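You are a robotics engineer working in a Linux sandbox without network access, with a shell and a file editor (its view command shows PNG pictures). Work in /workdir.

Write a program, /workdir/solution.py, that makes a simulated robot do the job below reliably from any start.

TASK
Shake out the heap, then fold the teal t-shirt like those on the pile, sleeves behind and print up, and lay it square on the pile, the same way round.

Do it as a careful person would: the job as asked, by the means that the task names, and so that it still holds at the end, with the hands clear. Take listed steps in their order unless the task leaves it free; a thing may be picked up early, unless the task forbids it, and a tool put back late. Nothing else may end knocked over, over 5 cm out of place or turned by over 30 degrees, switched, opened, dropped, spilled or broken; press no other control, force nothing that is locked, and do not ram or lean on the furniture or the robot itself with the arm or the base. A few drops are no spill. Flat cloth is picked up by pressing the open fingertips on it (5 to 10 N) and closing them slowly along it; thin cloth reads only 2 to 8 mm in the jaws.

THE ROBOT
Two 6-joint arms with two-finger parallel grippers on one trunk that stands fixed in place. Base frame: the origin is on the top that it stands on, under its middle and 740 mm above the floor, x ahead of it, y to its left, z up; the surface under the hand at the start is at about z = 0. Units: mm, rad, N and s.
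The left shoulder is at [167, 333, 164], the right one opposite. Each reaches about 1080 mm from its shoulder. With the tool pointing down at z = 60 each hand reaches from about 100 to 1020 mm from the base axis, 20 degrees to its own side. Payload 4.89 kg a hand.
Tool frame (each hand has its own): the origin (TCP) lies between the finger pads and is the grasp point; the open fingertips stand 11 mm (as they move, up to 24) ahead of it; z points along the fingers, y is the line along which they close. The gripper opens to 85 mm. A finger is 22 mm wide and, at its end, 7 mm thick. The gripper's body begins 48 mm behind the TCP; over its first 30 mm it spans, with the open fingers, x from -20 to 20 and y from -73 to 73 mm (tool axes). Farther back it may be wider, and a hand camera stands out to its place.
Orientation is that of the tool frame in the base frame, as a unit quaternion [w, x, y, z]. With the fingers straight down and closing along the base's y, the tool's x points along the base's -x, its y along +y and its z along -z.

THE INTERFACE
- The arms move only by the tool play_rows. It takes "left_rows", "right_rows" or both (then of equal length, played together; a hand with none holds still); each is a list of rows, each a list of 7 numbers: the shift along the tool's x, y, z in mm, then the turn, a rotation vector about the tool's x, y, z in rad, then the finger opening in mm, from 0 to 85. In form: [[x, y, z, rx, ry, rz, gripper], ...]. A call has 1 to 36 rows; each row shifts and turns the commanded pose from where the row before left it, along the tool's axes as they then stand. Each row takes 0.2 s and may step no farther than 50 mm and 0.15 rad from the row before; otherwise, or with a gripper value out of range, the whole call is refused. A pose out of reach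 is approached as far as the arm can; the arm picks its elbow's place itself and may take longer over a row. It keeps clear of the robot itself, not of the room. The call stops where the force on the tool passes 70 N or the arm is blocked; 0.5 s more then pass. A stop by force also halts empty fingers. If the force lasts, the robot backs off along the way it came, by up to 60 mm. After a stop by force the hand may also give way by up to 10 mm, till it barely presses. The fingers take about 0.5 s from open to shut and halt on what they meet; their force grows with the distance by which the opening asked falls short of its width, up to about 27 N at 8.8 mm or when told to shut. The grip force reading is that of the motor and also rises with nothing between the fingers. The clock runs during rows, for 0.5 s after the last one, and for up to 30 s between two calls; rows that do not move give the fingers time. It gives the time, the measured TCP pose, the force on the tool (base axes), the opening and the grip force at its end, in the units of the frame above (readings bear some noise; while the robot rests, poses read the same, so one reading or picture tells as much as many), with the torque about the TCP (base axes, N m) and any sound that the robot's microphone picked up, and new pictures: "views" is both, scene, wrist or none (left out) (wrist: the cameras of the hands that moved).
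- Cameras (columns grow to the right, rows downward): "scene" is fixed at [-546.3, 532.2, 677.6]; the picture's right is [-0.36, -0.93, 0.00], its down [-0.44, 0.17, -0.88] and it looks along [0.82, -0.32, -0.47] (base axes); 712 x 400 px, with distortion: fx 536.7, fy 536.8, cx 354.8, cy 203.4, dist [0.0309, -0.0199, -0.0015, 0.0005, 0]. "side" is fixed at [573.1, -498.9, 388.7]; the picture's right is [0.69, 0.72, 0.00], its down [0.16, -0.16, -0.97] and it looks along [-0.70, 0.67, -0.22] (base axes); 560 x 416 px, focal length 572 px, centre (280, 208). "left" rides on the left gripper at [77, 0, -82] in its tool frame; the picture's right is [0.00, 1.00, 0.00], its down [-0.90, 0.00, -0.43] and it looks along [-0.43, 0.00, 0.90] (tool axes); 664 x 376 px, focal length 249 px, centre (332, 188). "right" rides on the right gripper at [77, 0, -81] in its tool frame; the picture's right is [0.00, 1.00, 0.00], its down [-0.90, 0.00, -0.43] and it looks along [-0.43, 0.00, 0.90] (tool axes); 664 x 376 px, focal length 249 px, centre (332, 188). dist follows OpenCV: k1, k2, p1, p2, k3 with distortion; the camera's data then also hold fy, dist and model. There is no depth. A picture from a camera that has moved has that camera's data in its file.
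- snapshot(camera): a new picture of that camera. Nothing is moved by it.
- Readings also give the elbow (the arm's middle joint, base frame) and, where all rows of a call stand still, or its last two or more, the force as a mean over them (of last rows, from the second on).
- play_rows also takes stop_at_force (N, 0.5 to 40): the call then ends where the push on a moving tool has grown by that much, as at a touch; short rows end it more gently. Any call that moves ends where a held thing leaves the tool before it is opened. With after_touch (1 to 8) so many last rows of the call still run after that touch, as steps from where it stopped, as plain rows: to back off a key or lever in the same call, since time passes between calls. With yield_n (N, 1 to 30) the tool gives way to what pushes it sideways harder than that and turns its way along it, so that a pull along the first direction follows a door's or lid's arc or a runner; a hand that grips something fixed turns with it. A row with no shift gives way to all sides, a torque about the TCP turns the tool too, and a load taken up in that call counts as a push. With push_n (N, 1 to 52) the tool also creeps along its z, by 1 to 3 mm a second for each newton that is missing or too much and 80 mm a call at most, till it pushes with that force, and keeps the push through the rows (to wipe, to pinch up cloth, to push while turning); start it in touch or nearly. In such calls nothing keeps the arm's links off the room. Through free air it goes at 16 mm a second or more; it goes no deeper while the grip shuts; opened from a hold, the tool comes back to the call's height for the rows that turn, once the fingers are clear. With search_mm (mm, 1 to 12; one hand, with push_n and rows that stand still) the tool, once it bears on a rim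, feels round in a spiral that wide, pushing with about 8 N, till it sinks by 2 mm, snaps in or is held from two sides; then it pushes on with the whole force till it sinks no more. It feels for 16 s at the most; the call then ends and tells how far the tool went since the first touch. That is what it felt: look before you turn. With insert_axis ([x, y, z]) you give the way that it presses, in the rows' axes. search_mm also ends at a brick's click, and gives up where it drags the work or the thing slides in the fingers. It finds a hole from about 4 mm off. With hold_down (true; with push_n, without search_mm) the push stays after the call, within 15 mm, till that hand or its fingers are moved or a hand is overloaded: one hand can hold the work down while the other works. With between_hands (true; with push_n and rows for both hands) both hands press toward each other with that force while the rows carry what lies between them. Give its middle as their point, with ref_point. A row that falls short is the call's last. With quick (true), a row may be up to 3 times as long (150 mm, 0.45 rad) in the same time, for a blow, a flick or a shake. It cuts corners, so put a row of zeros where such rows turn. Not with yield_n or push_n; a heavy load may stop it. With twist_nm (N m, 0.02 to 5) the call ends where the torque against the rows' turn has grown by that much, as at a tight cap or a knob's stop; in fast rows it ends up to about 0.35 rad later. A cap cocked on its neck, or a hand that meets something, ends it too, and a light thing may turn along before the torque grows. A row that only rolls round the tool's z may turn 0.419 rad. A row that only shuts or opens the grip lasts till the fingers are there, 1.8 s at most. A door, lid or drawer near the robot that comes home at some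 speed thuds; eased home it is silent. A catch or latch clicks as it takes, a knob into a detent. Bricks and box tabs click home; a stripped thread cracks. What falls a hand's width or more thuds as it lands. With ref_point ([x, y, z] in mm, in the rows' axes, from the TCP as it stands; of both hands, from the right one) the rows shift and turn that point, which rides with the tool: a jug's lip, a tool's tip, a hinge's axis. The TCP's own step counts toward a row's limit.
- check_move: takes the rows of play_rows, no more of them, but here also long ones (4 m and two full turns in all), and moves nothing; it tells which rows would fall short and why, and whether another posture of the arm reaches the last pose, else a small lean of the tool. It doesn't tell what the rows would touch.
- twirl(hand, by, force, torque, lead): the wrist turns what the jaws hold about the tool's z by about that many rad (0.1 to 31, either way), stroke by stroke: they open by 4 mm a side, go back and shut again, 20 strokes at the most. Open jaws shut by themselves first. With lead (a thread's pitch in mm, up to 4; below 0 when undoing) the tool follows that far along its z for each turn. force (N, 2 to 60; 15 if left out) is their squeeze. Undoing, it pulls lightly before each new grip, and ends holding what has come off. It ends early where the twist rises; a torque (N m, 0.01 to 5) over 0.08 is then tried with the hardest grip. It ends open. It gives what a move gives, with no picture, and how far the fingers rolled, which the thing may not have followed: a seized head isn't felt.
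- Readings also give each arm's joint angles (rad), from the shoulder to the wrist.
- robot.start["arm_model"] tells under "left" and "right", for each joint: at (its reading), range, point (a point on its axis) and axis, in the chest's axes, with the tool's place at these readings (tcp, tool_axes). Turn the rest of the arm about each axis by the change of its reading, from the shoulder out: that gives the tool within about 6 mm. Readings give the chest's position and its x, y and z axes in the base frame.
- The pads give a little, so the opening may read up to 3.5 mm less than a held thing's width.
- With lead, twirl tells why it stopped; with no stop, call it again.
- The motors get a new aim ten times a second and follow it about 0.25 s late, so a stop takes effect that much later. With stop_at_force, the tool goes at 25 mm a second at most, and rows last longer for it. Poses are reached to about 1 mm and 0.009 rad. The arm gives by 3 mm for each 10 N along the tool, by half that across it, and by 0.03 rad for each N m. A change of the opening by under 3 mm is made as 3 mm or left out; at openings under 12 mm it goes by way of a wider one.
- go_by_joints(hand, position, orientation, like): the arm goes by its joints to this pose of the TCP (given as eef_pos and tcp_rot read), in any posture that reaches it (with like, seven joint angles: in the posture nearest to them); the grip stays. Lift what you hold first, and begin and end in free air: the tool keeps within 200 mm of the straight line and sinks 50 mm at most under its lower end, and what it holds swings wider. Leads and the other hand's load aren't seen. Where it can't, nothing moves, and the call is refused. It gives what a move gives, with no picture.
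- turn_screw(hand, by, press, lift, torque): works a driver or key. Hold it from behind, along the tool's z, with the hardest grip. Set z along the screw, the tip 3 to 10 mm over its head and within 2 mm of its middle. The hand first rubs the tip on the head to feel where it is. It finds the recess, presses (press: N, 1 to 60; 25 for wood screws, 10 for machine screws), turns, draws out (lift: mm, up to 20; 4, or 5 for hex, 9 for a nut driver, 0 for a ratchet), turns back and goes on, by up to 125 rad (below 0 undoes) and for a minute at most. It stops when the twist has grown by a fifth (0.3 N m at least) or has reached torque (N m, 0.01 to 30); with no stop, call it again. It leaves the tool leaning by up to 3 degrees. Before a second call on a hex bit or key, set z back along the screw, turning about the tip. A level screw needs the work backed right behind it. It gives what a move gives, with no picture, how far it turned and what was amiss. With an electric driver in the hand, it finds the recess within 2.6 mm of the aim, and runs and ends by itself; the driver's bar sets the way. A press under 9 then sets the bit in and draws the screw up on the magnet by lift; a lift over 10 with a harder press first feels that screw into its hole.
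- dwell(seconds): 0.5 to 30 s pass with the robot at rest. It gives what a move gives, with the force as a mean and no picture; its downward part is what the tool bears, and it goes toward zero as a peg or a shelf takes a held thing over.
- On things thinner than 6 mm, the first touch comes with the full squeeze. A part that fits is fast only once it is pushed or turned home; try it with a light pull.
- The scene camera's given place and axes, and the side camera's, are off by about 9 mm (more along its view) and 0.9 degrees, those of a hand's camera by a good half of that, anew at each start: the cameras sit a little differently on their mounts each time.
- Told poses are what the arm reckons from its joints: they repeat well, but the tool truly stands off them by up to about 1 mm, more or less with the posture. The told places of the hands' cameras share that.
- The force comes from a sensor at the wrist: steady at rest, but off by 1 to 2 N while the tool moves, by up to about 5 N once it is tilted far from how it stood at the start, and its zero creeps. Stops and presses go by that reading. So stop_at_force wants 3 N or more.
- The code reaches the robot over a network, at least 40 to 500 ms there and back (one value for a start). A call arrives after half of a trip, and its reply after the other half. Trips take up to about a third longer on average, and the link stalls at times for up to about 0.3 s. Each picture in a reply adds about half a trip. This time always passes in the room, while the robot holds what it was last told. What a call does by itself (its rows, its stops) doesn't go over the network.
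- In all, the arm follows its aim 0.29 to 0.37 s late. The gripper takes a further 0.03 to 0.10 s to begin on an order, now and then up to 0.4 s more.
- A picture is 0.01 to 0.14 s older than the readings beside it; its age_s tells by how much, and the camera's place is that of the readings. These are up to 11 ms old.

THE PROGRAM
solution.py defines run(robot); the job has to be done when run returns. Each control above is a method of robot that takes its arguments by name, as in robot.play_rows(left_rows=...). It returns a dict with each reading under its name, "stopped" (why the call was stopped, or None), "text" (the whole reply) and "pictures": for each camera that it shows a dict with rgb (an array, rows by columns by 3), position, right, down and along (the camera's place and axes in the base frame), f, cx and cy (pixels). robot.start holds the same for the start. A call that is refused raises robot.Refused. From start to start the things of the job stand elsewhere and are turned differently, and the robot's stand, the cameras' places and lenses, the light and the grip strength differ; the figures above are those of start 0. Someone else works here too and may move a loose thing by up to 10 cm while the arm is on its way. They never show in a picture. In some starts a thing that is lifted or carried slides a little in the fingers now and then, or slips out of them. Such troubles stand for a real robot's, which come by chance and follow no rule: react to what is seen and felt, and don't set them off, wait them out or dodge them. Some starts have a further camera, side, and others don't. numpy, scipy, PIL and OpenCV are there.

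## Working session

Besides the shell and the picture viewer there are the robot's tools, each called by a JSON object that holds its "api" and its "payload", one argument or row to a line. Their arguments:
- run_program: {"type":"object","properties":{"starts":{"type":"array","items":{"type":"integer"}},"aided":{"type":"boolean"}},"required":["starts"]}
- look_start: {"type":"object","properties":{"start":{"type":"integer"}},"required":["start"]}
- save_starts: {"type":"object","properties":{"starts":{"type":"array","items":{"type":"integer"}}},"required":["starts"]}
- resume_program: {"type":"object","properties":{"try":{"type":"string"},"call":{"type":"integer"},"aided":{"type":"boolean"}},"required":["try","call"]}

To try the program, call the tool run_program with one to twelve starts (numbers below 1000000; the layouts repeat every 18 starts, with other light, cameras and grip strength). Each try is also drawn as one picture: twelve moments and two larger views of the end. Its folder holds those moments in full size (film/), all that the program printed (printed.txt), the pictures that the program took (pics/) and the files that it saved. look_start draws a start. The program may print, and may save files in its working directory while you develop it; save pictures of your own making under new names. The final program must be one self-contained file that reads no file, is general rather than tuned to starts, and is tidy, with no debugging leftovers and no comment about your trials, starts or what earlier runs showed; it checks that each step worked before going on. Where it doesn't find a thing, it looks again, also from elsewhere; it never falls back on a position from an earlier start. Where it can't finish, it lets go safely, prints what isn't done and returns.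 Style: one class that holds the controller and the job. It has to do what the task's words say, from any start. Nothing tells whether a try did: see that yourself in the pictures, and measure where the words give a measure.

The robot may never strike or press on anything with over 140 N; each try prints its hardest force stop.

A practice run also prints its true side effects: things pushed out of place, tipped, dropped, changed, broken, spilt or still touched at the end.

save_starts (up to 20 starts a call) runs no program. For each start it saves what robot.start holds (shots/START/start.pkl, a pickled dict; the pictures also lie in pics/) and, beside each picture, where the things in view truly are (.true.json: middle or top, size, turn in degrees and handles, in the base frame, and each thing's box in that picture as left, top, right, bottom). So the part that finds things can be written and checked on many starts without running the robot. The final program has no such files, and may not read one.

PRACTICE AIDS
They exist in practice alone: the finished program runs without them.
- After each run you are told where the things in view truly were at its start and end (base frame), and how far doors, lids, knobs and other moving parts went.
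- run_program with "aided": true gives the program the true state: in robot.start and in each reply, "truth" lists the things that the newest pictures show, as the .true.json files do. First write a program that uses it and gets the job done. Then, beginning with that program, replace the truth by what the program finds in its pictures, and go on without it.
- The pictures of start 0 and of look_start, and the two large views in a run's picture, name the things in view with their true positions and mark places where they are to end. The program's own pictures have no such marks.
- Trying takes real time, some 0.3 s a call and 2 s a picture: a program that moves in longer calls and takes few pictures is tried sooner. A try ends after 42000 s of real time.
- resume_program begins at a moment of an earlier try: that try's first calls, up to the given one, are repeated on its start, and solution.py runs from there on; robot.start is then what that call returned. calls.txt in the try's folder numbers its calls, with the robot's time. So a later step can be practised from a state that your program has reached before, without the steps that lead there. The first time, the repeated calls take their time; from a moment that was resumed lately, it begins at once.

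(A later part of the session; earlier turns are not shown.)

```bash
cd /workdir && sed -n 1230,1481p solution.py
```

```text
    # ------------------------------------------------------------------ folding

    def fold(self, spots, targets, drop, wipe=16.0):
        """Pinches at the two spots and carries each over, in an arch, to its target. Returns False if this is out of reach."""

        def sequel(shut, spot_of):
            tracks = {}
            for hand, grasp in shut.items():
                which = int(spot_of[hand] is spots[1])
                trip, away = targets[which] - spots[which].point, unit(spots[which].point - spots[1 - which].point)
                tracks[hand] = []
                for part, rise in ((0.04, 0.2), (0.27, 0.62), (0.5, 0.8), (0.73, 0.62), (0.93, 0.22), (1, 0)):
                    place = grasp[:2] + trip * part + 2 * away * min(1, 3 * rise)
                    z = grasp[Z] + 3 + (drop - 3 - grasp[Z]) * part + rise * np.linalg.norm(trip) / 2
                    tracks[hand].append([*place, z, grasp[YAW], *(grasp[LEAN] * (1 - part) - unit(trip) * 20 * part), 0])
            return tracks

        plan = self.plan_grasp(spots, sequel)
        if plan is None:
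            return False
        self.pinch(plan)
        self.play(plan.tracks, step=42, turn=12)
        self.check_hold()
        self.release({h: wipe * unit(targets[0] - spots[0].point) for h in HANDS})
        return True

    def fold_side(self, view, shirt, side):
        """Folds one side of the shirt, sleeve and all, onto its back, a little narrower towards the hem.

        Where other things leave the fingers no room at the very edge, they pinch farther in. The cuff is then
        gathered by its tip, and isn't carried as far, as it comes to lie doubled back.
        """
        u, v = (self.local(shirt, view.rim) * [1, side]).T
        tip, hem, outward = (v - 0.2 * u).argmax(), u[(v + 1.5 * u).argmax()], side * across(shirt.down)

        def edge_spot(place, inset=0):
            edge = self.world(shirt, self.reach(view, shirt, (place, 0), (0, side)))
            return self.edge_spot(edge - inset * outward, outward, 2, 26 - min(inset / 2, 8))

        cuffs = [edge_spot(u[tip] + 14)] + [self.corner_spot(self.rim_point(view, view.rim[tip]), depth, depth + 30) for depth in (30, 40, 52)]
        hems = [edge_spot(hem - way, inset) for inset in (0, 10, 20) for way in (22, 50)]
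        choices = ([spot for spot in spots if any(len(self.grasp_options(h, spot)[0]) for h in HANDS)][:4] for spots in (cuffs, hems))
        for spots in itertools.product(*choices):
            widths = self.pile.width + np.array([-6 if spots[0].layers else 1.4 * spots[0].opening - 9, -25])
            targets = [self.world(shirt, self.local(shirt, spot.point) * [1, -1] + [0, side * width]) for spot, width in zip(spots, widths)]
            if self.fold(spots, targets, 14):
                return True
        return False

    def end_spots(self, view, shirt, layers, depth):
        """Where to take the folded shirt at the two corners that lie farthest from the collar."""
        u = np.percentile(self.local(shirt, view.cells)[:, 0], 80)
        sides = [self.reach(view, shirt, (u, 0), (0, side), 16)[1] - 24 * side for side in (1, -1)]
        return [self.edge_spot(self.world(shirt, self.reach(view, shirt, (u, v), (1, 0))), shirt.down, layers, depth) for v in sides]

    def fold_half(self, view, shirt):
        """Folds the hem up onto the shoulders; near the wall the hands stand more upright, as for fewer layers."""
        u, v = self.local(shirt, [spot.point for spot in self.end_spots(view, shirt, 4, 30)]).T
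        chest = np.mean([self.reach(view, shirt, (150, 0), (0, side), 16)[1] for side in (1, -1)])
        targets = self.world(shirt, np.column_stack([12 + np.clip(u.mean() - u, -6, 6), chest + 1.04 * (v - v.mean())]))
        return any(self.fold(self.end_spots(view, shirt, layers, 30), targets, 20) for layers in (4, 3, 2))

    def persist(self, step, view, shirt, limits):
        """Does a step on the shirt, trying again as long as a failed try leaves it lying as it was."""
        before = self.misfit(view, shirt, **limits)
        for tries_left in (2, 1, 0):
            try:
                if step(view, shirt):
                    return
                raise Trouble("the shirt lies out of reach")
            except Trouble as trouble:
                self.recover(trouble)
                view = self.look()
                off = self.misfit(view, shirt, **limits)
                if not tries_left or off.missing_middle > before.missing_middle + 1500 or off.missing > 10000 or off.excess > 4000:
                    raise

    def fold_and_stack(self, view, shirt):
        """Folds both sides in and the hem up, checking the outline after each fold, and lays the shirt on the pile."""
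        half, limits, flat = self.pile.width / 2 - 2, {}, self.misfit(view, shirt)
        for step, limit in ((partial(self.fold_side, side=1), {"left": half}), (partial(self.fold_side, side=-1), {"right": half}),
                            (self.fold_half, {"length": LENGTH / 2 - 12})):
            with suppress(Trouble):
                self.persist(step, view, shirt, limits)
            view = self.look()
            limits.update(limit)
            off = self.misfit(view, shirt, **limits)
            if off.missing_middle > 3000 + flat.missing_middle / 2 or off.excess > (4000 if len(limits) < 2 else 2000):
                raise Trouble("a fold has come out askew")
        self.measure_pile(self.pile.centre)
        self.map_table()
        self.persist(self.put_on_pile, view, shirt, limits)

    # ------------------------------------------------------------------ stacking

    def put_on_pile(self, view, shirt):
        """Lifts the folded shirt by its fold and lays it on the pile, print up. Returns False if this is out of reach."""
        pile = self.pile
        spots = self.end_spots(view, shirt, 8, 36)
        block = self.rectangle(view.mask, shirt.down)
        start, span = (spots[0].point + spots[1].point) / 2, apart(spots[0].point, spots[1].point)
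        inward, go = across(unit(spots[0].point - spots[1].point)), -pile.axis
        inset, aside = (block.centre - start) @ np.column_stack([inward, across(inward)])
        turn = wrap(bearing(go) + bearing(-block.axis) - 2 * bearing(inward))
        turned = heading(bearing(inward) + turn)
        # The last stroke draws the shirt along a little, and it must not come to touch an arm's foot.
        short = 5 + np.clip(105 - min(apart(self.box(pile), foot).min() for foot in self.base.values()), 0, 8)
        end, length = pile.centre + (inset - short) * turned - aside * across(turned), inset + block.length / 2
        high, lean, span = pile.top + length + 45, self.least_lean(end + 25 * go, span), span - 3

        def sequel(shut, spot_of):
            first = wrap(bearing(spot_of["left"].point - spot_of["right"].point), 90)
            lifted, over = start + inward * length * 0.7, end - go * length * 0.6
            stations = [(start + inward * 12, 45, 0, 0), ((start + lifted) / 2, high * 0.55, 0, 0.3), (lifted, high, 0, 0.6),
                        ((lifted + over) / 2, high, 0.5, 0.8), (over, high, 1, 1), (end, pile.top + 21, 1, 1)]
            return {h: [[*(place + SIDE[h] * span / 2 * heading(first + turn * part)), z, grasp[YAW] + turn * part,
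                         *(grasp[LEAN] * (1 - tilt) + lean * go * tilt), 0] for place, z, part, tilt in stations]
                    for h, grasp in shut.items()}

        plan = self.plan_grasp(spots, sequel)
        if plan is None:
            return False
        self.pinch(plan)
        self.play({h: track[:3] for h, track in plan.tracks.items()}, step=55, turn=14)
        self.check_hold()
        self.play({h: track[3:4] for h, track in plan.tracks.items()}, step=55, turn=14)
        ends = {h: np.array([*track[-1][:YAW], plan.grasps[h][YAW] + turn, *(lean * go), 0]) for h, track in plan.tracks.items()}
        tracks = self.lay_track(ends, go, length, drag=15, tail=45)
        self.play({h: track[:1] for h, track in tracks.items()}, step=55, turn=14)
        self.check_hold()
        self.play({h: track[1:] for h, track in tracks.items()}, step=42, turn=12)
        with suppress(Trouble):
            self.smooth_off(go)
        self.let_go()
        return True

    def least_lean(self, place, span):
        """How far the fingers of both hands have to point towards the pile's folded end for the arms to have room there."""
        axis, leans = self.pile.axis, np.arange(-20, 31, 5)
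        poses = {h: np.array([[*(place + SIDE[h] * span / 2 * across(axis)), self.pile.top + 30, bearing(axis) - 90 * SIDE[h], *(-lean * axis), 30]
                              for lean in leans]) for h in HANDS}
        return leans[np.argmax(np.minimum(self.room(poses).min(0), 0) - leans / 2)]

    def smooth_off(self, go):
        """Opens the fingers and strokes them off over the fold, which takes out the groove that they leave."""
        tracks = {h: [] for h in HANDS}
        for (hand, pose), (way, z) in itertools.product(self.poses().items(), ((4, 18), (11, 16), (21, 16), (30, 19), (26, 42))):
            lean, waypoint = pose[LEAN] @ go, self.vary(pose, go * way, grip=self.width(hand) + 20)
            waypoint[LEAN] += go * (lean * way / 100 if lean > 0 else -lean * min(way / 13, 1))
            waypoint[Z] = self.pile.top + z + np.abs(self.rotations(waypoint)[0, Z, :2]) @ [10, waypoint[GRIP] / 2 + 4]
            tracks[hand].append(waypoint)
        self.play(self.ease(tracks, wanted=2), step=45, turn=8, check=False)

    def view_top(self):
        """The shirt on top of the pile, with its cells and the error in its print's place in the pile's frame."""
        pile, top = self.pile, self.view_block(self.pile.centre)
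        if top is None or top.top - pile.top < 8 or top.printed < 0.7 * pile.printed:
            raise Trouble("the shirt doesn't lie on the pile with its print up")
        frame = SimpleNamespace(top=pile.centre, down=pile.axis)
        top.cells, top.shift = self.local(frame, top.cells), self.local(frame, top.mark) - [pile.length / 2 - PRINT_DEPTH, 0]
        return top

    def draw_taut(self, places, way):
        """Sets the fingertips lightly on the shirt and draws them by `way` towards the collar.

        They begin at the first of these places, counted from the pile's middle, that both hands can reach.
        """
        pile = self.pile
        self.narrow()
        for place in places:
            above = self.ease({h: [[*(pile.centre + place * pile.axis + 66 * SIDE[h] * across(pile.axis)), pile.top + 48,
                                    bearing(pile.axis) - 90 * SIDE[h], 0, 0, 14]] for h in HANDS})
            approach = self.route({h: track[0] for h, track in above.items()}, patience=40)
            if approach:
                self.play({h: track + track[-1:] * 2 for h, track in approach.items()}, step=130, turn=24)
                self.touch_down({h: self.vary(track[0], z=pile.top + 9) for h, track in above.items()}, 3)
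                self.play({h: [self.vary(pose, (*pile.axis * way * part, z)) for part, z in ((0.5, 0), (1, 0), (1.1, 8), (1.1, 45))]
                           for h, pose in self.poses().items()}, step=30, turn=8, check=False)
                return

    def square_up(self):
        """Draws the shirt's collar level with the pile's edge, and makes sure that the shirt lies square with the pile."""
        pile, top = self.pile, self.view_top()
        belly, chest = (-35, -15, 5), (60, 80)
        for strokes in ((belly, chest), (chest,)):
            short = pile.length / 2 + 7 - np.percentile(top.cells[:, 0], 99.7)
            short = np.clip(-top.shift[0] - 3, short, short + 5)
            if short > 3.5:
                try:
                    for places in strokes:
                        self.draw_taut(places, min(short + 7, 15))
                except Trouble as trouble:
                    self.recover(trouble)
                top = self.view_top()
        overhang = np.percentile(np.abs(top.cells), 99.7, axis=0) - [pile.length / 2, pile.width / 2]
        if overhang.max() > 22 or np.abs(top.shift).max() > 23 or top.fill < 0.88 or abs(wrap(bearing(top.axis) - bearing(pile.axis))) > 9:
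            raise Trouble("the shirt doesn't lie square on the pile")

    def clear_pile(self):
        """Draws the shirt off the pile if it lies there."""
        pile = self.pile
        for first in (-40, 10, -70):
            top = self.view_block(pile.centre)
            if top and top.top - pile.top < 10 and abs(top.printed / pile.printed - 1) < 0.25:
                return
            places = [SimpleNamespace(point=pile.centre + (first + way) * pile.axis, outward=pile.axis) for way in (0, 30, 60)]
            try:
                self.draw_out([self.corner_spot(place, 0, 50, self.clutter_top + 10) for place in places])
            except Trouble as trouble:
                self.recover(trouble)

    # ------------------------------------------------------------------ the job

    def has_time(self, needed=0.0):
        return self.state["time_s"] + needed < PATIENCE

    def recover(self, trouble):
        print("Trying again:", trouble)
        self.held = []
        self.let_go()

    def work(self):
        """Does the job, beginning anew where a step has gone wrong; returns what isn't done, if anything."""
        for _ in range(8):
            try:
                if self.site is None:
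                    self.survey()
                else:
                    self.clear_pile()
                self.fold_and_stack(*self.spread())
                self.square_up()
                return None
            except MISHAPS as trouble:
                undone = f"the shirt doesn't lie folded on the pile ({trouble})"
                self.recover(trouble)
                if not self.has_time(150):
                    break
        return undone

    def park(self):
        try:
            self.travel({h: track[0] for h, track in self.ease({h: [self.rest(h)] for h in HANDS}).items()})
        except Trouble as trouble:
            print("The hands stay where they are:", trouble)


def run(robot):
    folder = ShirtFolder(robot)
    undone = folder.work()
    folder.park()
    print(f"Not done: {undone}." if undone else "The shirt lies folded on the pile.")
```

```bash
cd /workdir && cp solution.py solution_046.py && rm -rf dev_046 && cp -r dev dev_046 && python3 - <<'E'
import ast
src=open('solution.py').read()
t=ast.parse(src)
defs=[n.name for n in ast.walk(t) if isinstance(n,ast.FunctionDef)]
import re
print([d for d in defs if len(re.findall(r'\b'+d+r'\b',src))<2])
E
df -h /workdir | tail -1; free -m; ps aux | grep python | head
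```

```text
['__init__']
/dev/vda        252G  8.8G   73G  11% /
               total        used        free      shared  buff/cache   available
Mem:            3984         362        3550          13         308        3622
Swap:              0           0           0
agent    14183  0.0  0.0   4320  2672 ?        S    09:34   0:00 grep python
```

{"api": "run_program", "payload": {
  "starts": [324,325,327,330,332,333,334,337,338,339,340,341]
}}

```text
start 324: the program ran to its end; ended at 279 s after 164 calls; force stops 0; side effects: none; picture: runs/046_start324/film.png
truly, at the start (base frame, mm): teal t-shirt middle [126.0, 90.0, 35.0], its own corners (two of the hem, then the upper outer ends) [[207.0, 85.0, 2.0], [131.0, 67.0, 1.0], [109.0, 188.0, 1.0], [187.0, 17.0, 3.0]], the middle of its top edge [35.0, 143.0, 2.0], 17% lying open; washing tub middle [311.0, 527.0, 30.0], turned 12.0 degrees; folded teal t-shirt middle [381.0, -218.0, 52.0], turned -70.0 degrees; boxed spool middle [440.0, 900.0, 315.0], turned 0.0 degrees; folded teal t-shirt middle [392.0, -216.0, 31.0], turned -69.0 degrees; folded teal t-shirt middle [384.0, -211.0, 10.0], turned -72.0 degrees
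truly, at the end (base frame, mm): teal t-shirt middle [389.0, -220.0, 77.0], its own corners (two of the hem, then the upper outer ends) [[469.0, -139.0, 71.0], [494.0, -223.0, 73.0], [447.0, -260.0, 83.0], [432.0, -164.0, 85.0]], the middle of its top edge [493.0, -174.0, 60.0], 27% lying open; folded teal t-shirt middle [381.0, -218.0, 52.0], turned -70.0 degrees; folded teal t-shirt middle [392.0, -216.0, 31.0], turned -69.0 degrees; washing tub middle [311.0, 527.0, 30.0], turned 12.0 degrees; folded teal t-shirt middle [384.0, -211.0, 10.0], turned -72.0 degrees
truly, parts that move: card box right inner wall turns from 90 (shut) to 0 (open) degrees: 0 at the start, 0 to 0 on the way, 0 at the end; card box right front ear turns from 90 (shut) to 0 (open) degrees: 0 at the start, 0 to 0 on the way, 0 at the end; card box right wall top turns from 90 (shut) to 0 (open) degrees: 0 at the start, 0 to 0 on the way, 0 at the end; card box right outer wall turns from 90 (shut) to 0 (open) degrees: 0 at the start, 0 to 0 on the way, 0 at the end; card box front wall turns from 90 (shut) to 0 (open) degrees: 0 at the start, 0 to 0 on the way, 0 at the end; card box left outer wall turns from 90 (shut) to 0 (open) degrees: 0 at the start, 0 to 0 on the way, 0 at the end; card box left wall top turns from 90 (shut) to 0 (open) degrees: 0 at the start, 0 to 0 on the way, 0 at the end; card box left inner wall turns from 90 (shut) to 0 (open) degrees: 0 at the start, 0 to 0 on the way, 0 at the end
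The shirt lies folded on the pile.

start 325: the program ran to its end; ended at 355 s after 205 calls; force stops 0; side effects: none; picture: runs/046_start325/film.png
truly, at the start (base frame, mm): teal t-shirt middle [194.0, 160.0, 35.0], its own corners (two of the hem, then the upper outer ends) [[113.0, 165.0, 2.0], [189.0, 183.0, 1.0], [211.0, 62.0, 1.0], [133.0, 233.0, 3.0]], the middle of its top edge [285.0, 107.0, 2.0], 17% lying open; washing tub middle [329.0, 591.0, 30.0], turned -1.0 degrees; boxed spool middle [405.0, 957.0, 315.0], turned 0.0 degrees; boxed spool middle [490.0, 950.0, 315.0], turned 0.0 degrees; boxed spool middle [320.0, 953.0, 315.0], turned 0.0 degrees; boxed spool middle [235.0, 954.0, 315.0], turned 0.0 degrees; boxed spool middle [660.0, 952.0, 315.0], turned 0.0 degrees; folded teal t-shirt middle [270.0, -270.0, 52.0], turned -92.0 degrees; boxed spool middle [150.0, 946.0, 315.0], turned 0.0 degrees; folded teal t-shirt middle [279.0, -273.0, 31.0], turned -91.0 degrees
truly, at the end (base frame, mm): teal t-shirt middle [269.0, -272.0, 74.0], its own corners (two of the hem, then the upper outer ends) [[386.0, -226.0, 67.0], [377.0, -317.0, 68.0], [303.0, -230.0, 79.0], [298.0, -310.0, 75.0]], the middle of its top edge [392.0, -273.0, 65.0], 27% lying open; folded teal t-shirt middle [274.0, -270.0, 52.0], turned -93.0 degrees; folded teal t-shirt middle [283.0, -273.0, 31.0], turned -92.0 degrees; washing tub middle [329.0, 591.0, 30.0], turned -1.0 degrees; folded teal t-shirt middle [277.0, -270.0, 10.0], turned -94.0 degrees
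The shirt lies folded on the pile.

start 327: the program ran to its end; ended at 683 s after 378 calls; force stops 0; side effects: none; picture: runs/046_start327/film.png
truly, at the start (base frame, mm): teal t-shirt middle [144.0, 160.0, 35.0], its own corners (two of the hem, then the upper outer ends) [[63.0, 165.0, 2.0], [139.0, 183.0, 1.0], [161.0, 62.0, 1.0], [83.0, 233.0, 3.0]], the middle of its top edge [235.0, 107.0, 2.0], 17% lying open; washing tub middle [334.0, 581.0, 30.0], turned 0.0 degrees; folded teal t-shirt middle [323.0, -231.0, 52.0], turned -117.0 degrees; folded teal t-shirt middle [330.0, -234.0, 31.0], turned -116.0 degrees; folded teal t-shirt middle [327.0, -226.0, 10.0], turned -119.0 degrees
truly, at the end (base frame, mm): teal t-shirt middle [322.0, -233.0, 73.0], its own corners (two of the hem, then the upper outer ends) [[461.0, -243.0, 70.0], [412.0, -339.0, 68.0], [361.0, -204.0, 71.0], [330.0, -279.0, 73.0]], the middle of its top edge [420.0, -280.0, 70.0], 28% lying open; folded teal t-shirt middle [322.0, -231.0, 52.0], turned -117.0 degrees; folded teal t-shirt middle [329.0, -234.0, 31.0], turned -116.0 degrees; washing tub middle [334.0, 581.0, 30.0], turned 0.0 degrees; folded teal t-shirt middle [328.0, -226.0, 10.0], turned -118.0 degrees
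truly, parts that move: card box right front ear turns from 90 (shut) to 0 (open) degrees: 0 at the start, 0 to 0 on the way, 0 at the end; card box right inner wall turns from 90 (shut) to 0 (open) degrees: 0 at the start, 0 to 0 on the way, 0 at the end; card box right wall top turns from 90 (shut) to 0 (open) degrees: 0 at the start, 0 to 0 on the way, 0 at the end; card box right outer wall turns from 90 (shut) to 0 (open) degrees: 0 at the start, 0 to 0 on the way, 0 at the end; card box left outer wall turns from 90 (shut) to 0 (open) degrees: 0 at the start, 0 to 0 on the way, 0 at the end; card box left inner wall turns from 90 (shut) to 0 (open) degrees: 0 at the start, 0 to 0 on the way, 0 at the end
The shirt lies folded on the pile.

start 330: the program ran to its end; ended at 325 s after 194 calls; force stops 0; side effects: none; picture: runs/046_start330/film.png
truly, at the start (base frame, mm): teal t-shirt middle [176.0, 40.0, 35.0], its own corners (two of the hem, then the upper outer ends) [[257.0, 35.0, 2.0], [181.0, 17.0, 1.0], [159.0, 138.0, 1.0], [237.0, -33.0, 3.0]], the middle of its top edge [85.0, 93.0, 2.0], 17% lying open; folded teal t-shirt middle [315.0, -322.0, 52.0], turned -94.0 degrees; folded teal t-shirt middle [324.0, -327.0, 31.0], turned -93.0 degrees; folded teal t-shirt middle [318.0, -323.0, 10.0], turned -96.0 degrees; washing tub middle [416.0, 493.0, 30.0], turned 9.0 degrees
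truly, at the end (base frame, mm): teal t-shirt middle [319.0, -324.0, 74.0], its own corners (two of the hem, then the upper outer ends) [[424.0, -271.0, 65.0], [400.0, -407.0, 68.0], [365.0, -285.0, 76.0], [344.0, -351.0, 77.0]], the middle of its top edge [440.0, -326.0, 55.0], 27% lying open; folded teal t-shirt middle [315.0, -321.0, 52.0], turned -95.0 degrees; folded teal t-shirt middle [324.0, -326.0, 31.0], turned -93.0 degrees; washing tub middle [416.0, 493.0, 30.0], turned 9.0 degrees; folded teal t-shirt middle [318.0, -324.0, 10.0], turned -96.0 degrees; boxed spool middle [490.0, 850.0, 315.0], turned 0.0 degrees; boxed spool middle [405.0, 857.0, 315.0], turned 0.0 degrees; boxed spool middle [320.0, 853.0, 315.0], turned 0.0 degrees
The shirt lies folded on the pile.

start 332: the program ran to its end; ended at 297 s after 174 calls; force stops 0; side effects: none; picture: runs/046_start332/film.png
truly, at the start (base frame, mm): teal t-shirt middle [194.0, 60.0, 35.0], its own corners (two of the hem, then the upper outer ends) [[113.0, 65.0, 2.0], [189.0, 83.0, 1.0], [211.0, -38.0, 1.0], [133.0, 133.0, 3.0]], the middle of its top edge [285.0, 7.0, 2.0], 17% lying open; washing tub middle [391.0, 487.0, 30.0], turned 1.0 degrees; boxed spool middle [660.0, 852.0, 315.0], turned 0.0 degrees; boxed spool middle [490.0, 850.0, 315.0], turned 0.0 degrees; boxed spool middle [405.0, 857.0, 315.0], turned 0.0 degrees
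truly, at the end (base frame, mm): teal t-shirt middle [329.0, -372.0, 76.0], its own corners (two of the hem, then the upper outer ends) [[409.0, -301.0, 67.0], [415.0, -426.0, 71.0], [366.0, -340.0, 67.0], [374.0, -422.0, 91.0]], the middle of its top edge [452.0, -354.0, 60.0], 28% lying open; folded teal t-shirt middle [331.0, -372.0, 52.0], turned -82.0 degrees; folded teal t-shirt middle [344.0, -367.0, 31.0], turned -81.0 degrees; washing tub middle [391.0, 487.0, 30.0], turned 1.0 degrees; folded teal t-shirt middle [337.0, -363.0, 10.0], turned -84.0 degrees; boxed spool middle [490.0, 850.0, 315.0], turned 0.0 degrees; boxed spool middle [405.0, 857.0, 315.0], turned 0.0 degrees; boxed spool middle [320.0, 853.0, 315.0], turned 0.0 degrees
The shirt lies folded on the pile.

start 333: the program ran to its end; ended at 308 s after 178 calls; force stops 0; side effects: none; picture: runs/046_start333/film.png
truly, at the start (base frame, mm): teal t-shirt middle [176.0, 40.0, 35.0], its own corners (two of the hem, then the upper outer ends) [[257.0, 35.0, 2.0], [181.0, 17.0, 1.0], [159.0, 138.0, 1.0], [237.0, -33.0, 3.0]], the middle of its top edge [85.0, 93.0, 2.0], 17% lying open; washing tub middle [397.0, 485.0, 30.0], turned -2.0 degrees; boxed spool middle [490.0, 850.0, 315.0], turned 0.0 degrees; boxed spool middle [405.0, 858.0, 315.0], turned 0.0 degrees
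truly, at the end (base frame, mm): teal t-shirt middle [306.0, -357.0, 74.0], its own corners (two of the hem, then the upper outer ends) [[402.0, -270.0, 67.0], [418.0, -386.0, 70.0], [335.0, -335.0, 77.0], [348.0, -387.0, 76.0]], the middle of its top edge [421.0, -323.0, 62.0], 27% lying open; folded teal t-shirt middle [307.0, -354.0, 52.0], turned -78.0 degrees; folded teal t-shirt middle [319.0, -348.0, 31.0], turned -77.0 degrees; washing tub middle [397.0, 485.0, 30.0], turned -2.0 degrees; folded teal t-shirt middle [312.0, -344.0, 10.0], turned -80.0 degrees; boxed spool middle [490.0, 850.0, 315.0], turned 0.0 degrees; boxed spool middle [405.0, 858.0, 315.0], turned 0.0 degrees; boxed spool middle [320.0, 854.0, 315.0], turned 0.0 degrees
The shirt lies folded on the pile.

start 334: the program ran to its end; ended at 377 s after 217 calls; force stops 0; side effects: none; picture: runs/046_start334/film.png
truly, at the start (base frame, mm): teal t-shirt middle [176.0, -10.0, 35.0], its own corners (two of the hem, then the upper outer ends) [[257.0, -15.0, 2.0], [181.0, -33.0, 1.0], [159.0, 88.0, 1.0], [237.0, -83.0, 3.0]], the middle of its top edge [85.0, 43.0, 2.0], 17% lying open; folded teal t-shirt middle [298.0, -344.0, 52.0], turned -114.0 degrees; washing tub middle [417.0, 449.0, 30.0], turned 10.0 degrees
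truly, at the end (base frame, mm): teal t-shirt middle [302.0, -344.0, 75.0], its own corners (two of the hem, then the upper outer ends) [[430.0, -339.0, 66.0], [357.0, -469.0, 60.0], [338.0, -325.0, 73.0], [324.0, -403.0, 75.0]], the middle of its top edge [414.0, -387.0, 59.0], 28% lying open; folded teal t-shirt middle [296.0, -343.0, 52.0], turned -114.0 degrees; boxed spool middle [490.0, 800.0, 315.0], turned 0.0 degrees; boxed spool middle [405.0, 807.0, 315.0], turned 0.0 degrees; boxed spool middle [320.0, 803.0, 315.0], turned 0.0 degrees; washing tub middle [417.0, 449.0, 30.0], turned 10.0 degrees; folded teal t-shirt middle [304.0, -348.0, 31.0], turned -113.0 degrees; folded teal t-shirt middle [300.0, -339.0, 10.0], turned -115.0 degrees; boxed spool middle [235.0, 804.0, 315.0], turned 0.0 degrees; boxed spool middle [660.0, 802.0, 315.0], turned 0.0 degrees
The shirt lies folded on the pile.

start 337: the program ran to its end; ended at 363 s after 212 calls; force stops 0; side effects: none; picture: runs/046_start337/film.png
truly, at the start (base frame, mm): teal t-shirt middle [194.0, 60.0, 35.0], its own corners (two of the hem, then the upper outer ends) [[113.0, 65.0, 2.0], [189.0, 83.0, 1.0], [211.0, -38.0, 1.0], [133.0, 133.0, 3.0]], the middle of its top edge [285.0, 7.0, 2.0], 17% lying open; boxed spool middle [660.0, 852.0, 315.0], turned 0.0 degrees; washing tub middle [381.0, 520.0, 30.0], turned -4.0 degrees; boxed spool middle [490.0, 850.0, 315.0], turned 0.0 degrees; boxed spool middle [405.0, 857.0, 315.0], turned 0.0 degrees; folded teal t-shirt middle [312.0, -374.0, 52.0], turned -88.0 degrees
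truly, at the end (base frame, mm): teal t-shirt middle [310.0, -378.0, 74.0], its own corners (two of the hem, then the upper outer ends) [[416.0, -330.0, 70.0], [404.0, -456.0, 67.0], [368.0, -346.0, 75.0], [343.0, -411.0, 76.0]], the middle of its top edge [433.0, -363.0, 61.0], 28% lying open; folded teal t-shirt middle [312.0, -374.0, 52.0], turned -88.0 degrees; folded teal t-shirt middle [326.0, -372.0, 31.0], turned -87.0 degrees; washing tub middle [381.0, 520.0, 30.0], turned -4.0 degrees; folded teal t-shirt middle [317.0, -369.0, 10.0], turned -90.0 degrees; boxed spool middle [490.0, 850.0, 315.0], turned 0.0 degrees; boxed spool middle [405.0, 857.0, 315.0], turned 0.0 degrees; boxed spool middle [320.0, 853.0, 315.0], turned 0.0 degrees
The shirt lies folded on the pile.

start 338: the program ran to its end; ended at 312 s after 182 calls; force stops 0; side effects: none; picture: runs/046_start338/film.png
truly, at the start (base frame, mm): teal t-shirt middle [194.0, 160.0, 35.0], its own corners (two of the hem, then the upper outer ends) [[113.0, 165.0, 2.0], [189.0, 183.0, 1.0], [211.0, 62.0, 1.0], [133.0, 233.0, 3.0]], the middle of its top edge [285.0, 107.0, 2.0], 17% lying open; washing tub middle [324.0, 590.0, 30.0], turned 10.0 degrees; folded teal t-shirt middle [246.0, -202.0, 52.0], turned -119.0 degrees; folded teal t-shirt middle [253.0, -205.0, 31.0], turned -118.0 degrees; folded teal t-shirt middle [250.0, -197.0, 10.0], turned -121.0 degrees
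truly, at the end (base frame, mm): teal t-shirt middle [243.0, -201.0, 74.0], its own corners (two of the hem, then the upper outer ends) [[388.0, -217.0, 60.0], [325.0, -318.0, 70.0], [291.0, -181.0, 72.0], [245.0, -253.0, 77.0]], the middle of its top edge [336.0, -256.0, 70.0], 28% lying open; folded teal t-shirt middle [246.0, -202.0, 52.0], turned -119.0 degrees; washing tub middle [324.0, 590.0, 30.0], turned 10.0 degrees; folded teal t-shirt middle [253.0, -205.0, 31.0], turned -118.0 degrees
truly, parts that move: card box right front ear turns from 90 (shut) to 0 (open) degrees: 0 at the start, 0 to 0 on the way, 0 at the end; card box front wall turns from 90 (shut) to 0 (open) degrees: 0 at the start, 0 to 0 on the way, 0 at the end; card box left front ear turns from 90 (shut) to 0 (open) degrees: 0 at the start, 0 to 0 on the way, 0 at the end
The shirt lies folded on the pile.

start 339: the program ran to its end; ended at 278 s after 158 calls; force stops 0; side effects: none; picture: runs/046_start339/film.png
truly, at the start (base frame, mm): teal t-shirt middle [194.0, 60.0, 35.0], its own corners (two of the hem, then the upper outer ends) [[113.0, 65.0, 2.0], [189.0, 83.0, 1.0], [211.0, -38.0, 1.0], [133.0, 133.0, 3.0]], the middle of its top edge [285.0, 7.0, 2.0], 17% lying open; boxed spool middle [490.0, 850.0, 315.0], turned 0.0 degrees; washing tub middle [394.0, 482.0, 30.0], turned 23.0 degrees; boxed spool middle [660.0, 852.0, 315.0], turned 0.0 degrees; boxed spool middle [405.0, 857.0, 315.0], turned 0.0 degrees; folded teal t-shirt middle [449.0, -352.0, 52.0], turned -74.0 degrees; boxed spool middle [320.0, 853.0, 315.0], turned 0.0 degrees; folded teal t-shirt middle [461.0, -347.0, 31.0], turned -73.0 degrees; folded teal t-shirt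 middle [454.0, -342.0, 10.0], turned -75.0 degrees
truly, at the end (base frame, mm): teal t-shirt middle [449.0, -357.0, 78.0], its own corners (two of the hem, then the upper outer ends) [[503.0, -299.0, 86.0], [577.0, -391.0, 67.0], [463.0, -313.0, 76.0], [457.0, -288.0, 86.0]], the middle of its top edge [555.0, -320.0, 64.0], 26% lying open; folded teal t-shirt middle [449.0, -352.0, 52.0], turned -74.0 degrees; folded teal t-shirt middle [461.0, -347.0, 31.0], turned -73.0 degrees; washing tub middle [394.0, 482.0, 30.0], turned 23.0 degrees; folded teal t-shirt middle [454.0, -342.0, 10.0], turned -75.0 degrees; boxed spool middle [490.0, 850.0, 315.0], turned 0.0 degrees; boxed spool middle [405.0, 857.0, 315.0], turned 0.0 degrees; boxed spool middle [320.0, 853.0, 315.0], turned 0.0 degrees
The shirt lies folded on the pile.

start 340: the program ran to its end; ended at 348 s after 201 calls; force stops 0; side effects: none; picture: runs/046_start340/film.png
truly, at the start (base frame, mm): teal t-shirt middle [194.0, 60.0, 35.0], its own corners (two of the hem, then the upper outer ends) [[113.0, 65.0, 2.0], [189.0, 83.0, 1.0], [211.0, -38.0, 1.0], [133.0, 133.0, 3.0]], the middle of its top edge [285.0, 7.0, 2.0], 17% lying open; washing tub middle [362.0, 497.0, 30.0], turned 14.0 degrees; folded teal t-shirt middle [313.0, -284.0, 52.0], turned -81.0 degrees; folded teal t-shirt middle [325.0, -279.0, 31.0], turned -80.0 degrees; folded teal t-shirt middle [319.0, -274.0, 10.0], turned -82.0 degrees
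truly, at the end (base frame, mm): teal t-shirt middle [314.0, -287.0, 76.0], its own corners (two of the hem, then the upper outer ends) [[398.0, -227.0, 67.0], [400.0, -332.0, 71.0], [365.0, -258.0, 72.0], [338.0, -234.0, 81.0]], the middle of its top edge [438.0, -268.0, 57.0], 28% lying open; folded teal t-shirt middle [313.0, -284.0, 52.0], turned -81.0 degrees; folded teal t-shirt middle [325.0, -279.0, 31.0], turned -80.0 degrees; washing tub middle [362.0, 497.0, 30.0], turned 14.0 degrees; folded teal t-shirt middle [319.0, -274.0, 10.0], turned -82.0 degrees; boxed spool middle [490.0, 850.0, 315.0], turned 0.0 degrees; boxed spool middle [405.0, 857.0, 315.0], turned 0.0 degrees; boxed spool middle [320.0, 853.0, 315.0], turned 0.0 degrees
The shirt lies folded on the pile.

start 341: the program ran to its end; ended at 336 s after 185 calls; force stops 0; side effects: none; picture: runs/046_start341/film.png
truly, at the start (base frame, mm): teal t-shirt middle [194.0, 160.0, 35.0], its own corners (two of the hem, then the upper outer ends) [[113.0, 165.0, 2.0], [189.0, 183.0, 1.0], [211.0, 62.0, 1.0], [133.0, 233.0, 3.0]], the middle of its top edge [285.0, 107.0, 2.0], 17% lying open; washing tub middle [402.0, 587.0, 30.0], turned -17.0 degrees; folded teal t-shirt middle [265.0, -257.0, 52.0], turned -80.0 degrees; folded teal t-shirt middle [277.0, -252.0, 31.0], turned -79.0 degrees; folded teal t-shirt middle [270.0, -247.0, 10.0], turned -82.0 degrees; boxed spool middle [490.0, 950.0, 315.0], turned 0.0 degrees
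truly, at the end (base frame, mm): teal t-shirt middle [259.0, -260.0, 76.0], its own corners (two of the hem, then the upper outer ends) [[344.0, -167.0, 67.0], [361.0, -309.0, 74.0], [310.0, -244.0, 69.0], [295.0, -206.0, 78.0]], the middle of its top edge [381.0, -230.0, 61.0], 28% lying open; folded teal t-shirt middle [265.0, -257.0, 52.0], turned -80.0 degrees; folded teal t-shirt middle [277.0, -252.0, 31.0], turned -79.0 degrees; washing tub middle [402.0, 587.0, 30.0], turned -17.0 degrees; folded teal t-shirt middle [270.0, -247.0, 10.0], turned -82.0 degrees
The shirt lies folded on the pile.
```

```bash
cd /workdir && cmp solution.py solution_046.py && echo same && cat dev/judge.py && python3 dev/judge.py 046; for d in runs/046_*; do echo $d; cat $d/printed.txt; done
```

```text
same
"""usage: judge.py 044 ; clean runs: last overhead view in the frame of the pile as first seen (same camera, so its error cancels)"""
import sys,glob,json,numpy as np,cv2
sys.path.insert(0,'/workdir/dev'); import looks
def cam(f):
    c={k:np.array(v) for k,v in json.load(open(f)).items()}; c['file']=f[:-4]+'png'; return c
def warp(c,centre,axis,z,res=0.8,R=150):
    g=np.arange(R,-R,-res); U,V=np.meshgrid(g,g,indexing='ij'); ac=np.array([-axis[1],axis[0]])
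    D=np.dstack([centre+U[...,None]*axis+V[...,None]*ac,z+0*U])-c['position']; dep=D@c['along']
    im=cv2.remap(cv2.imread(c['file'])[...,::-1].copy(),(c['cx']+c['f']*(D@c['right'])/dep-.5).astype('f4'),(c['cy']+c['f']*(D@c['down'])/dep-.5).astype('f4'),cv2.INTER_CUBIC)
    f=cv2.GaussianBlur(im.astype('f4'),(0,0),1.2); s=f.reshape(-1,3); grey=s[np.ptp(s,axis=1)<0.3*s.max(1)]; f/=np.median(grey,0); r,gg,b=np.moveaxis(f,-1,0)
    m=(((gg-r)/(gg+r+.06)>0.15)&(b<1.16*gg+.02)).astype(np.uint8); m=cv2.morphologyEx(m,cv2.MORPH_OPEN,np.ones((3,3),np.uint8)); m=cv2.morphologyEx(m,cv2.MORPH_CLOSE,np.ones((25,25),np.uint8))
    cs=cv2.findContours(m,cv2.RETR_EXTERNAL,cv2.CHAIN_APPROX_NONE)[0]; m=cv2.drawContours(0*m,[max(cs,key=cv2.contourArea)],0,1,-1)>0
    return im,np.column_stack([U[m],V[m]]),np.column_stack([U,V][0][...,None].shape and [U[m&((r-b)/(r+b+.06)>.22)&(r>.55)],V[m&((r-b)/(r+b+.06)>.22)&(r>.55)]])
ims=[];obl=[]
for dd in sorted(sum((glob.glob(f'/workdir/runs/{r}_start*') for r in sys.argv[1:]),[]),key=lambda d:int(d.split('start')[1])):
    cs=[cam(f) for f in sorted(glob.glob(dd+'/pics/*_right.json'),key=lambda f:int(f.split('/')[-1].split('_')[0]))]
    cs=[c for c in cs if abs(c['position'][2]-543)<14 and np.linalg.norm(c['position']-cs[-1]['position'])<60]
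    centre,axis=cs[-1]['position'][:2]-[75,0],np.array([1.,0])
    for R in (200,150):
        _,p,w0=warp(cs[0],centre,axis,54,R=R); (cu,cv_),_,a=cv2.minAreaRect(p.astype('f4')); a=np.radians((a+45)%90-45); ac=np.array([-axis[1],axis[0]])
        centre,axis=centre+cu*axis+cv_*ac,np.cos(a)*axis+np.sin(a)*ac
    im0,p0,w0=warp(cs[0],centre,axis,54); im,p,w=warp(cs[-1],centre,axis,74); a=(cv2.minAreaRect(p.astype('f4'))[2]+45)%90-45
    e0,e=(np.percentile(x,(0.1,99.9),axis=0).T.ravel() for x in (p0,p))
    print(dd.split('/')[-1],'pile',e0.round(),'shirt',e.round(),'over',((e-e0)*[-1,1,-1,1]).round(),'turn %.1f'%a,'print',w.mean(0).round())
    q=p@np.array([[np.cos(np.radians(a)),-np.sin(np.radians(a))],[np.sin(np.radians(a)),np.cos(np.radians(a))]])
    sd=np.array([[k*(k*q[abs(q[:,0]-u)<3,1]).max() for u in range(-100,101,10)] for k in (1,-1)]); en=np.array([[k*(k*q[abs(q[:,1]-v)<3,0]).max() for v in range(-84,85,4)] for k in (1,-1)])
    print('      widths fold..collar',(sd[0]-sd[1])[[1,5,10,15,18]].round(),'jut over own median edge: sides',(abs(sd).max(1)-np.median(abs(sd),1)).round(),'ends',(abs(en).max(1)-np.median(abs(en),1)).round(),'mid',np.median(sd.mean(0)).round())
    im=(255*(im/np.percentile(im,97)*0.85).clip(0,1)**0.7).astype(np.uint8); px=lambda u,v:(int((150-v)/.8),int((150-u)/.8))
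    cv2.rectangle(im,px(122,107.5),px(-122,-107.5),(255,255,0),1); cv2.putText(im,dd.split('/')[-1],(2,12),0,0.45,(0,0,0),1); ims.append(im)
    c=cam(cs[-1]['file'].replace('right.png','left.json')); D=np.array([*centre,60])-c['position']; x,y=(int(c[k]+c['f']*(D@c[n])/(D@c['along'])) for k,n in (('cx','right'),('cy','down')))
    o=cv2.resize(cv2.getRectSubPix(cv2.imread(c['file'])[...,::-1].copy(),(150,150),(x,y)),(375,375),interpolation=cv2.INTER_CUBIC); obl.append((255*(o/np.percentile(o,97)*0.85).clip(0,1)**0.7).astype(np.uint8))
looks.montage(ims,4,'/workdir/tmp/m.png'); looks.montage(obl,4,'/workdir/tmp/m2.png')
046_start324 pile [-115.  117. -102.  102.] shirt [-111.  123. -108.  106.] over [-4.  6.  6.  4.] turn 1.6 print [-42.   1.]
      widths fold..collar [199. 202. 208. 215. 215.] jut over own median edge: sides [3. 5.] ends [3. 2.] mid -2.0
046_start325 pile [-117.  118. -102.  103.] shirt [-117.  125. -103.  104.] over [-0.  7.  1.  1.] turn 0.0 print [-55.  -1.]
      widths fold..collar [202. 200. 205. 208. 206.] jut over own median edge: sides [2. 2.] ends [7. 3.] mid -0.0
046_start327 pile [-118.  118. -104.  104.] shirt [-115.  127. -106.  105.] over [-3.  9.  2.  1.] turn -1.4 print [-64.   6.]
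      widths fold..collar [203. 203. 209. 211. 212.] jut over own median edge: sides [2. 1.] ends [5. 9.] mid 0.0
046_start330 pile [-118.  119. -105.  104.] shirt [-114.  130. -108.  112.] over [-4. 11.  3.  7.] turn 2.0 print [-41.  -1.]
      widths fold..collar [208. 207. 214. 219. 222.] jut over own median edge: sides [7. 3.] ends [5. 4.] mid -1.0
046_start332 pile [-114.  115. -100.  100.] shirt [-119.  122. -100.  105.] over [ 5.  7. -1.  5.] turn 0.4 print [-50.   4.]
      widths fold..collar [194. 197. 202. 207. 203.] jut over own median edge: sides [4. 2.] ends [5. 2.] mid 2.0
046_start333 pile [-116.  116. -102.  102.] shirt [-118.  124. -109.  110.] over [2. 7. 7. 8.] turn 1.5 print [-49.   4.]
      widths fold..collar [199. 199. 208. 219. 223.] jut over own median edge: sides [8. 7.] ends [8. 1.] mid -1.0
046_start334 pile [-115.  115. -102.  101.] shirt [-109.  125. -108.  108.] over [-6. 10.  6.  7.] turn 2.4 print [-45.   9.]
      widths fold..collar [211. 210. 209. 213. 211.] jut over own median edge: sides [1. 3.] ends [8. 3.] mid 0.0
046_start337 pile [-116.  116. -103.  103.] shirt [-120.  127. -112.  104.] over [ 4. 10. 10.  2.] turn 1.6 print [-50.   1.]
      widths fold..collar [201. 199. 210. 219. 217.] jut over own median edge: sides [2. 8.] ends [10.  1.] mid -2.0
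046_start338 pile [-115.  115. -101.  100.] shirt [-115.  125. -108.  105.] over [-0. 10.  7.  5.] turn -3.5 print [-69.   9.]
      widths fold..collar [198. 200. 206. 213. 214.] jut over own median edge: sides [4. 5.] ends [6. 5.] mid 2.0
046_start339 pile [-115.  116. -101.  101.] shirt [-113.  122. -109.  100.] over [-2.  6.  8. -2.] turn 0.0 print [-57.  -3.]
      widths fold..collar [196. 198. 202. 210. 206.] jut over own median edge: sides [6. 7.] ends [13. 17.] mid -4.0
046_start340 pile [-116.  116. -102.  102.] shirt [-120.  126. -114.  101.] over [ 4. 10. 12. -1.] turn -3.4 print [-44.   3.]
      widths fold..collar [197. 199. 205. 215. 213.] jut over own median edge: sides [4. 7.] ends [5. 1.] mid -2.0
046_start341 pile [-118.  119. -104.  104.] shirt [-126.  124. -110.  112.] over [8. 6. 6. 8.] turn 3.4 print [-52.   3.]
      widths fold..collar [202. 202. 210. 225. 222.] jut over own median edge: sides [ 5. 10.] ends [6. 1.] mid -0.0
runs/046_start324
The shirt lies folded on the pile.
runs/046_start325
The shirt lies folded on the pile.
runs/046_start327
The shirt lies folded on the pile.
runs/046_start330
The shirt lies folded on the pile.
runs/046_start332
The shirt lies folded on the pile.
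runs/046_start333
The shirt lies folded on the pile.
runs/046_start334
The shirt lies folded on the pile.
runs/046_start337
The shirt lies folded on the pile.
runs/046_start338
The shirt lies folded on the pile.
runs/046_start339
The shirt lies folded on the pile.
runs/046_start340
The shirt lies folded on the pile.
runs/046_start341
The shirt lies folded on the pile.
```

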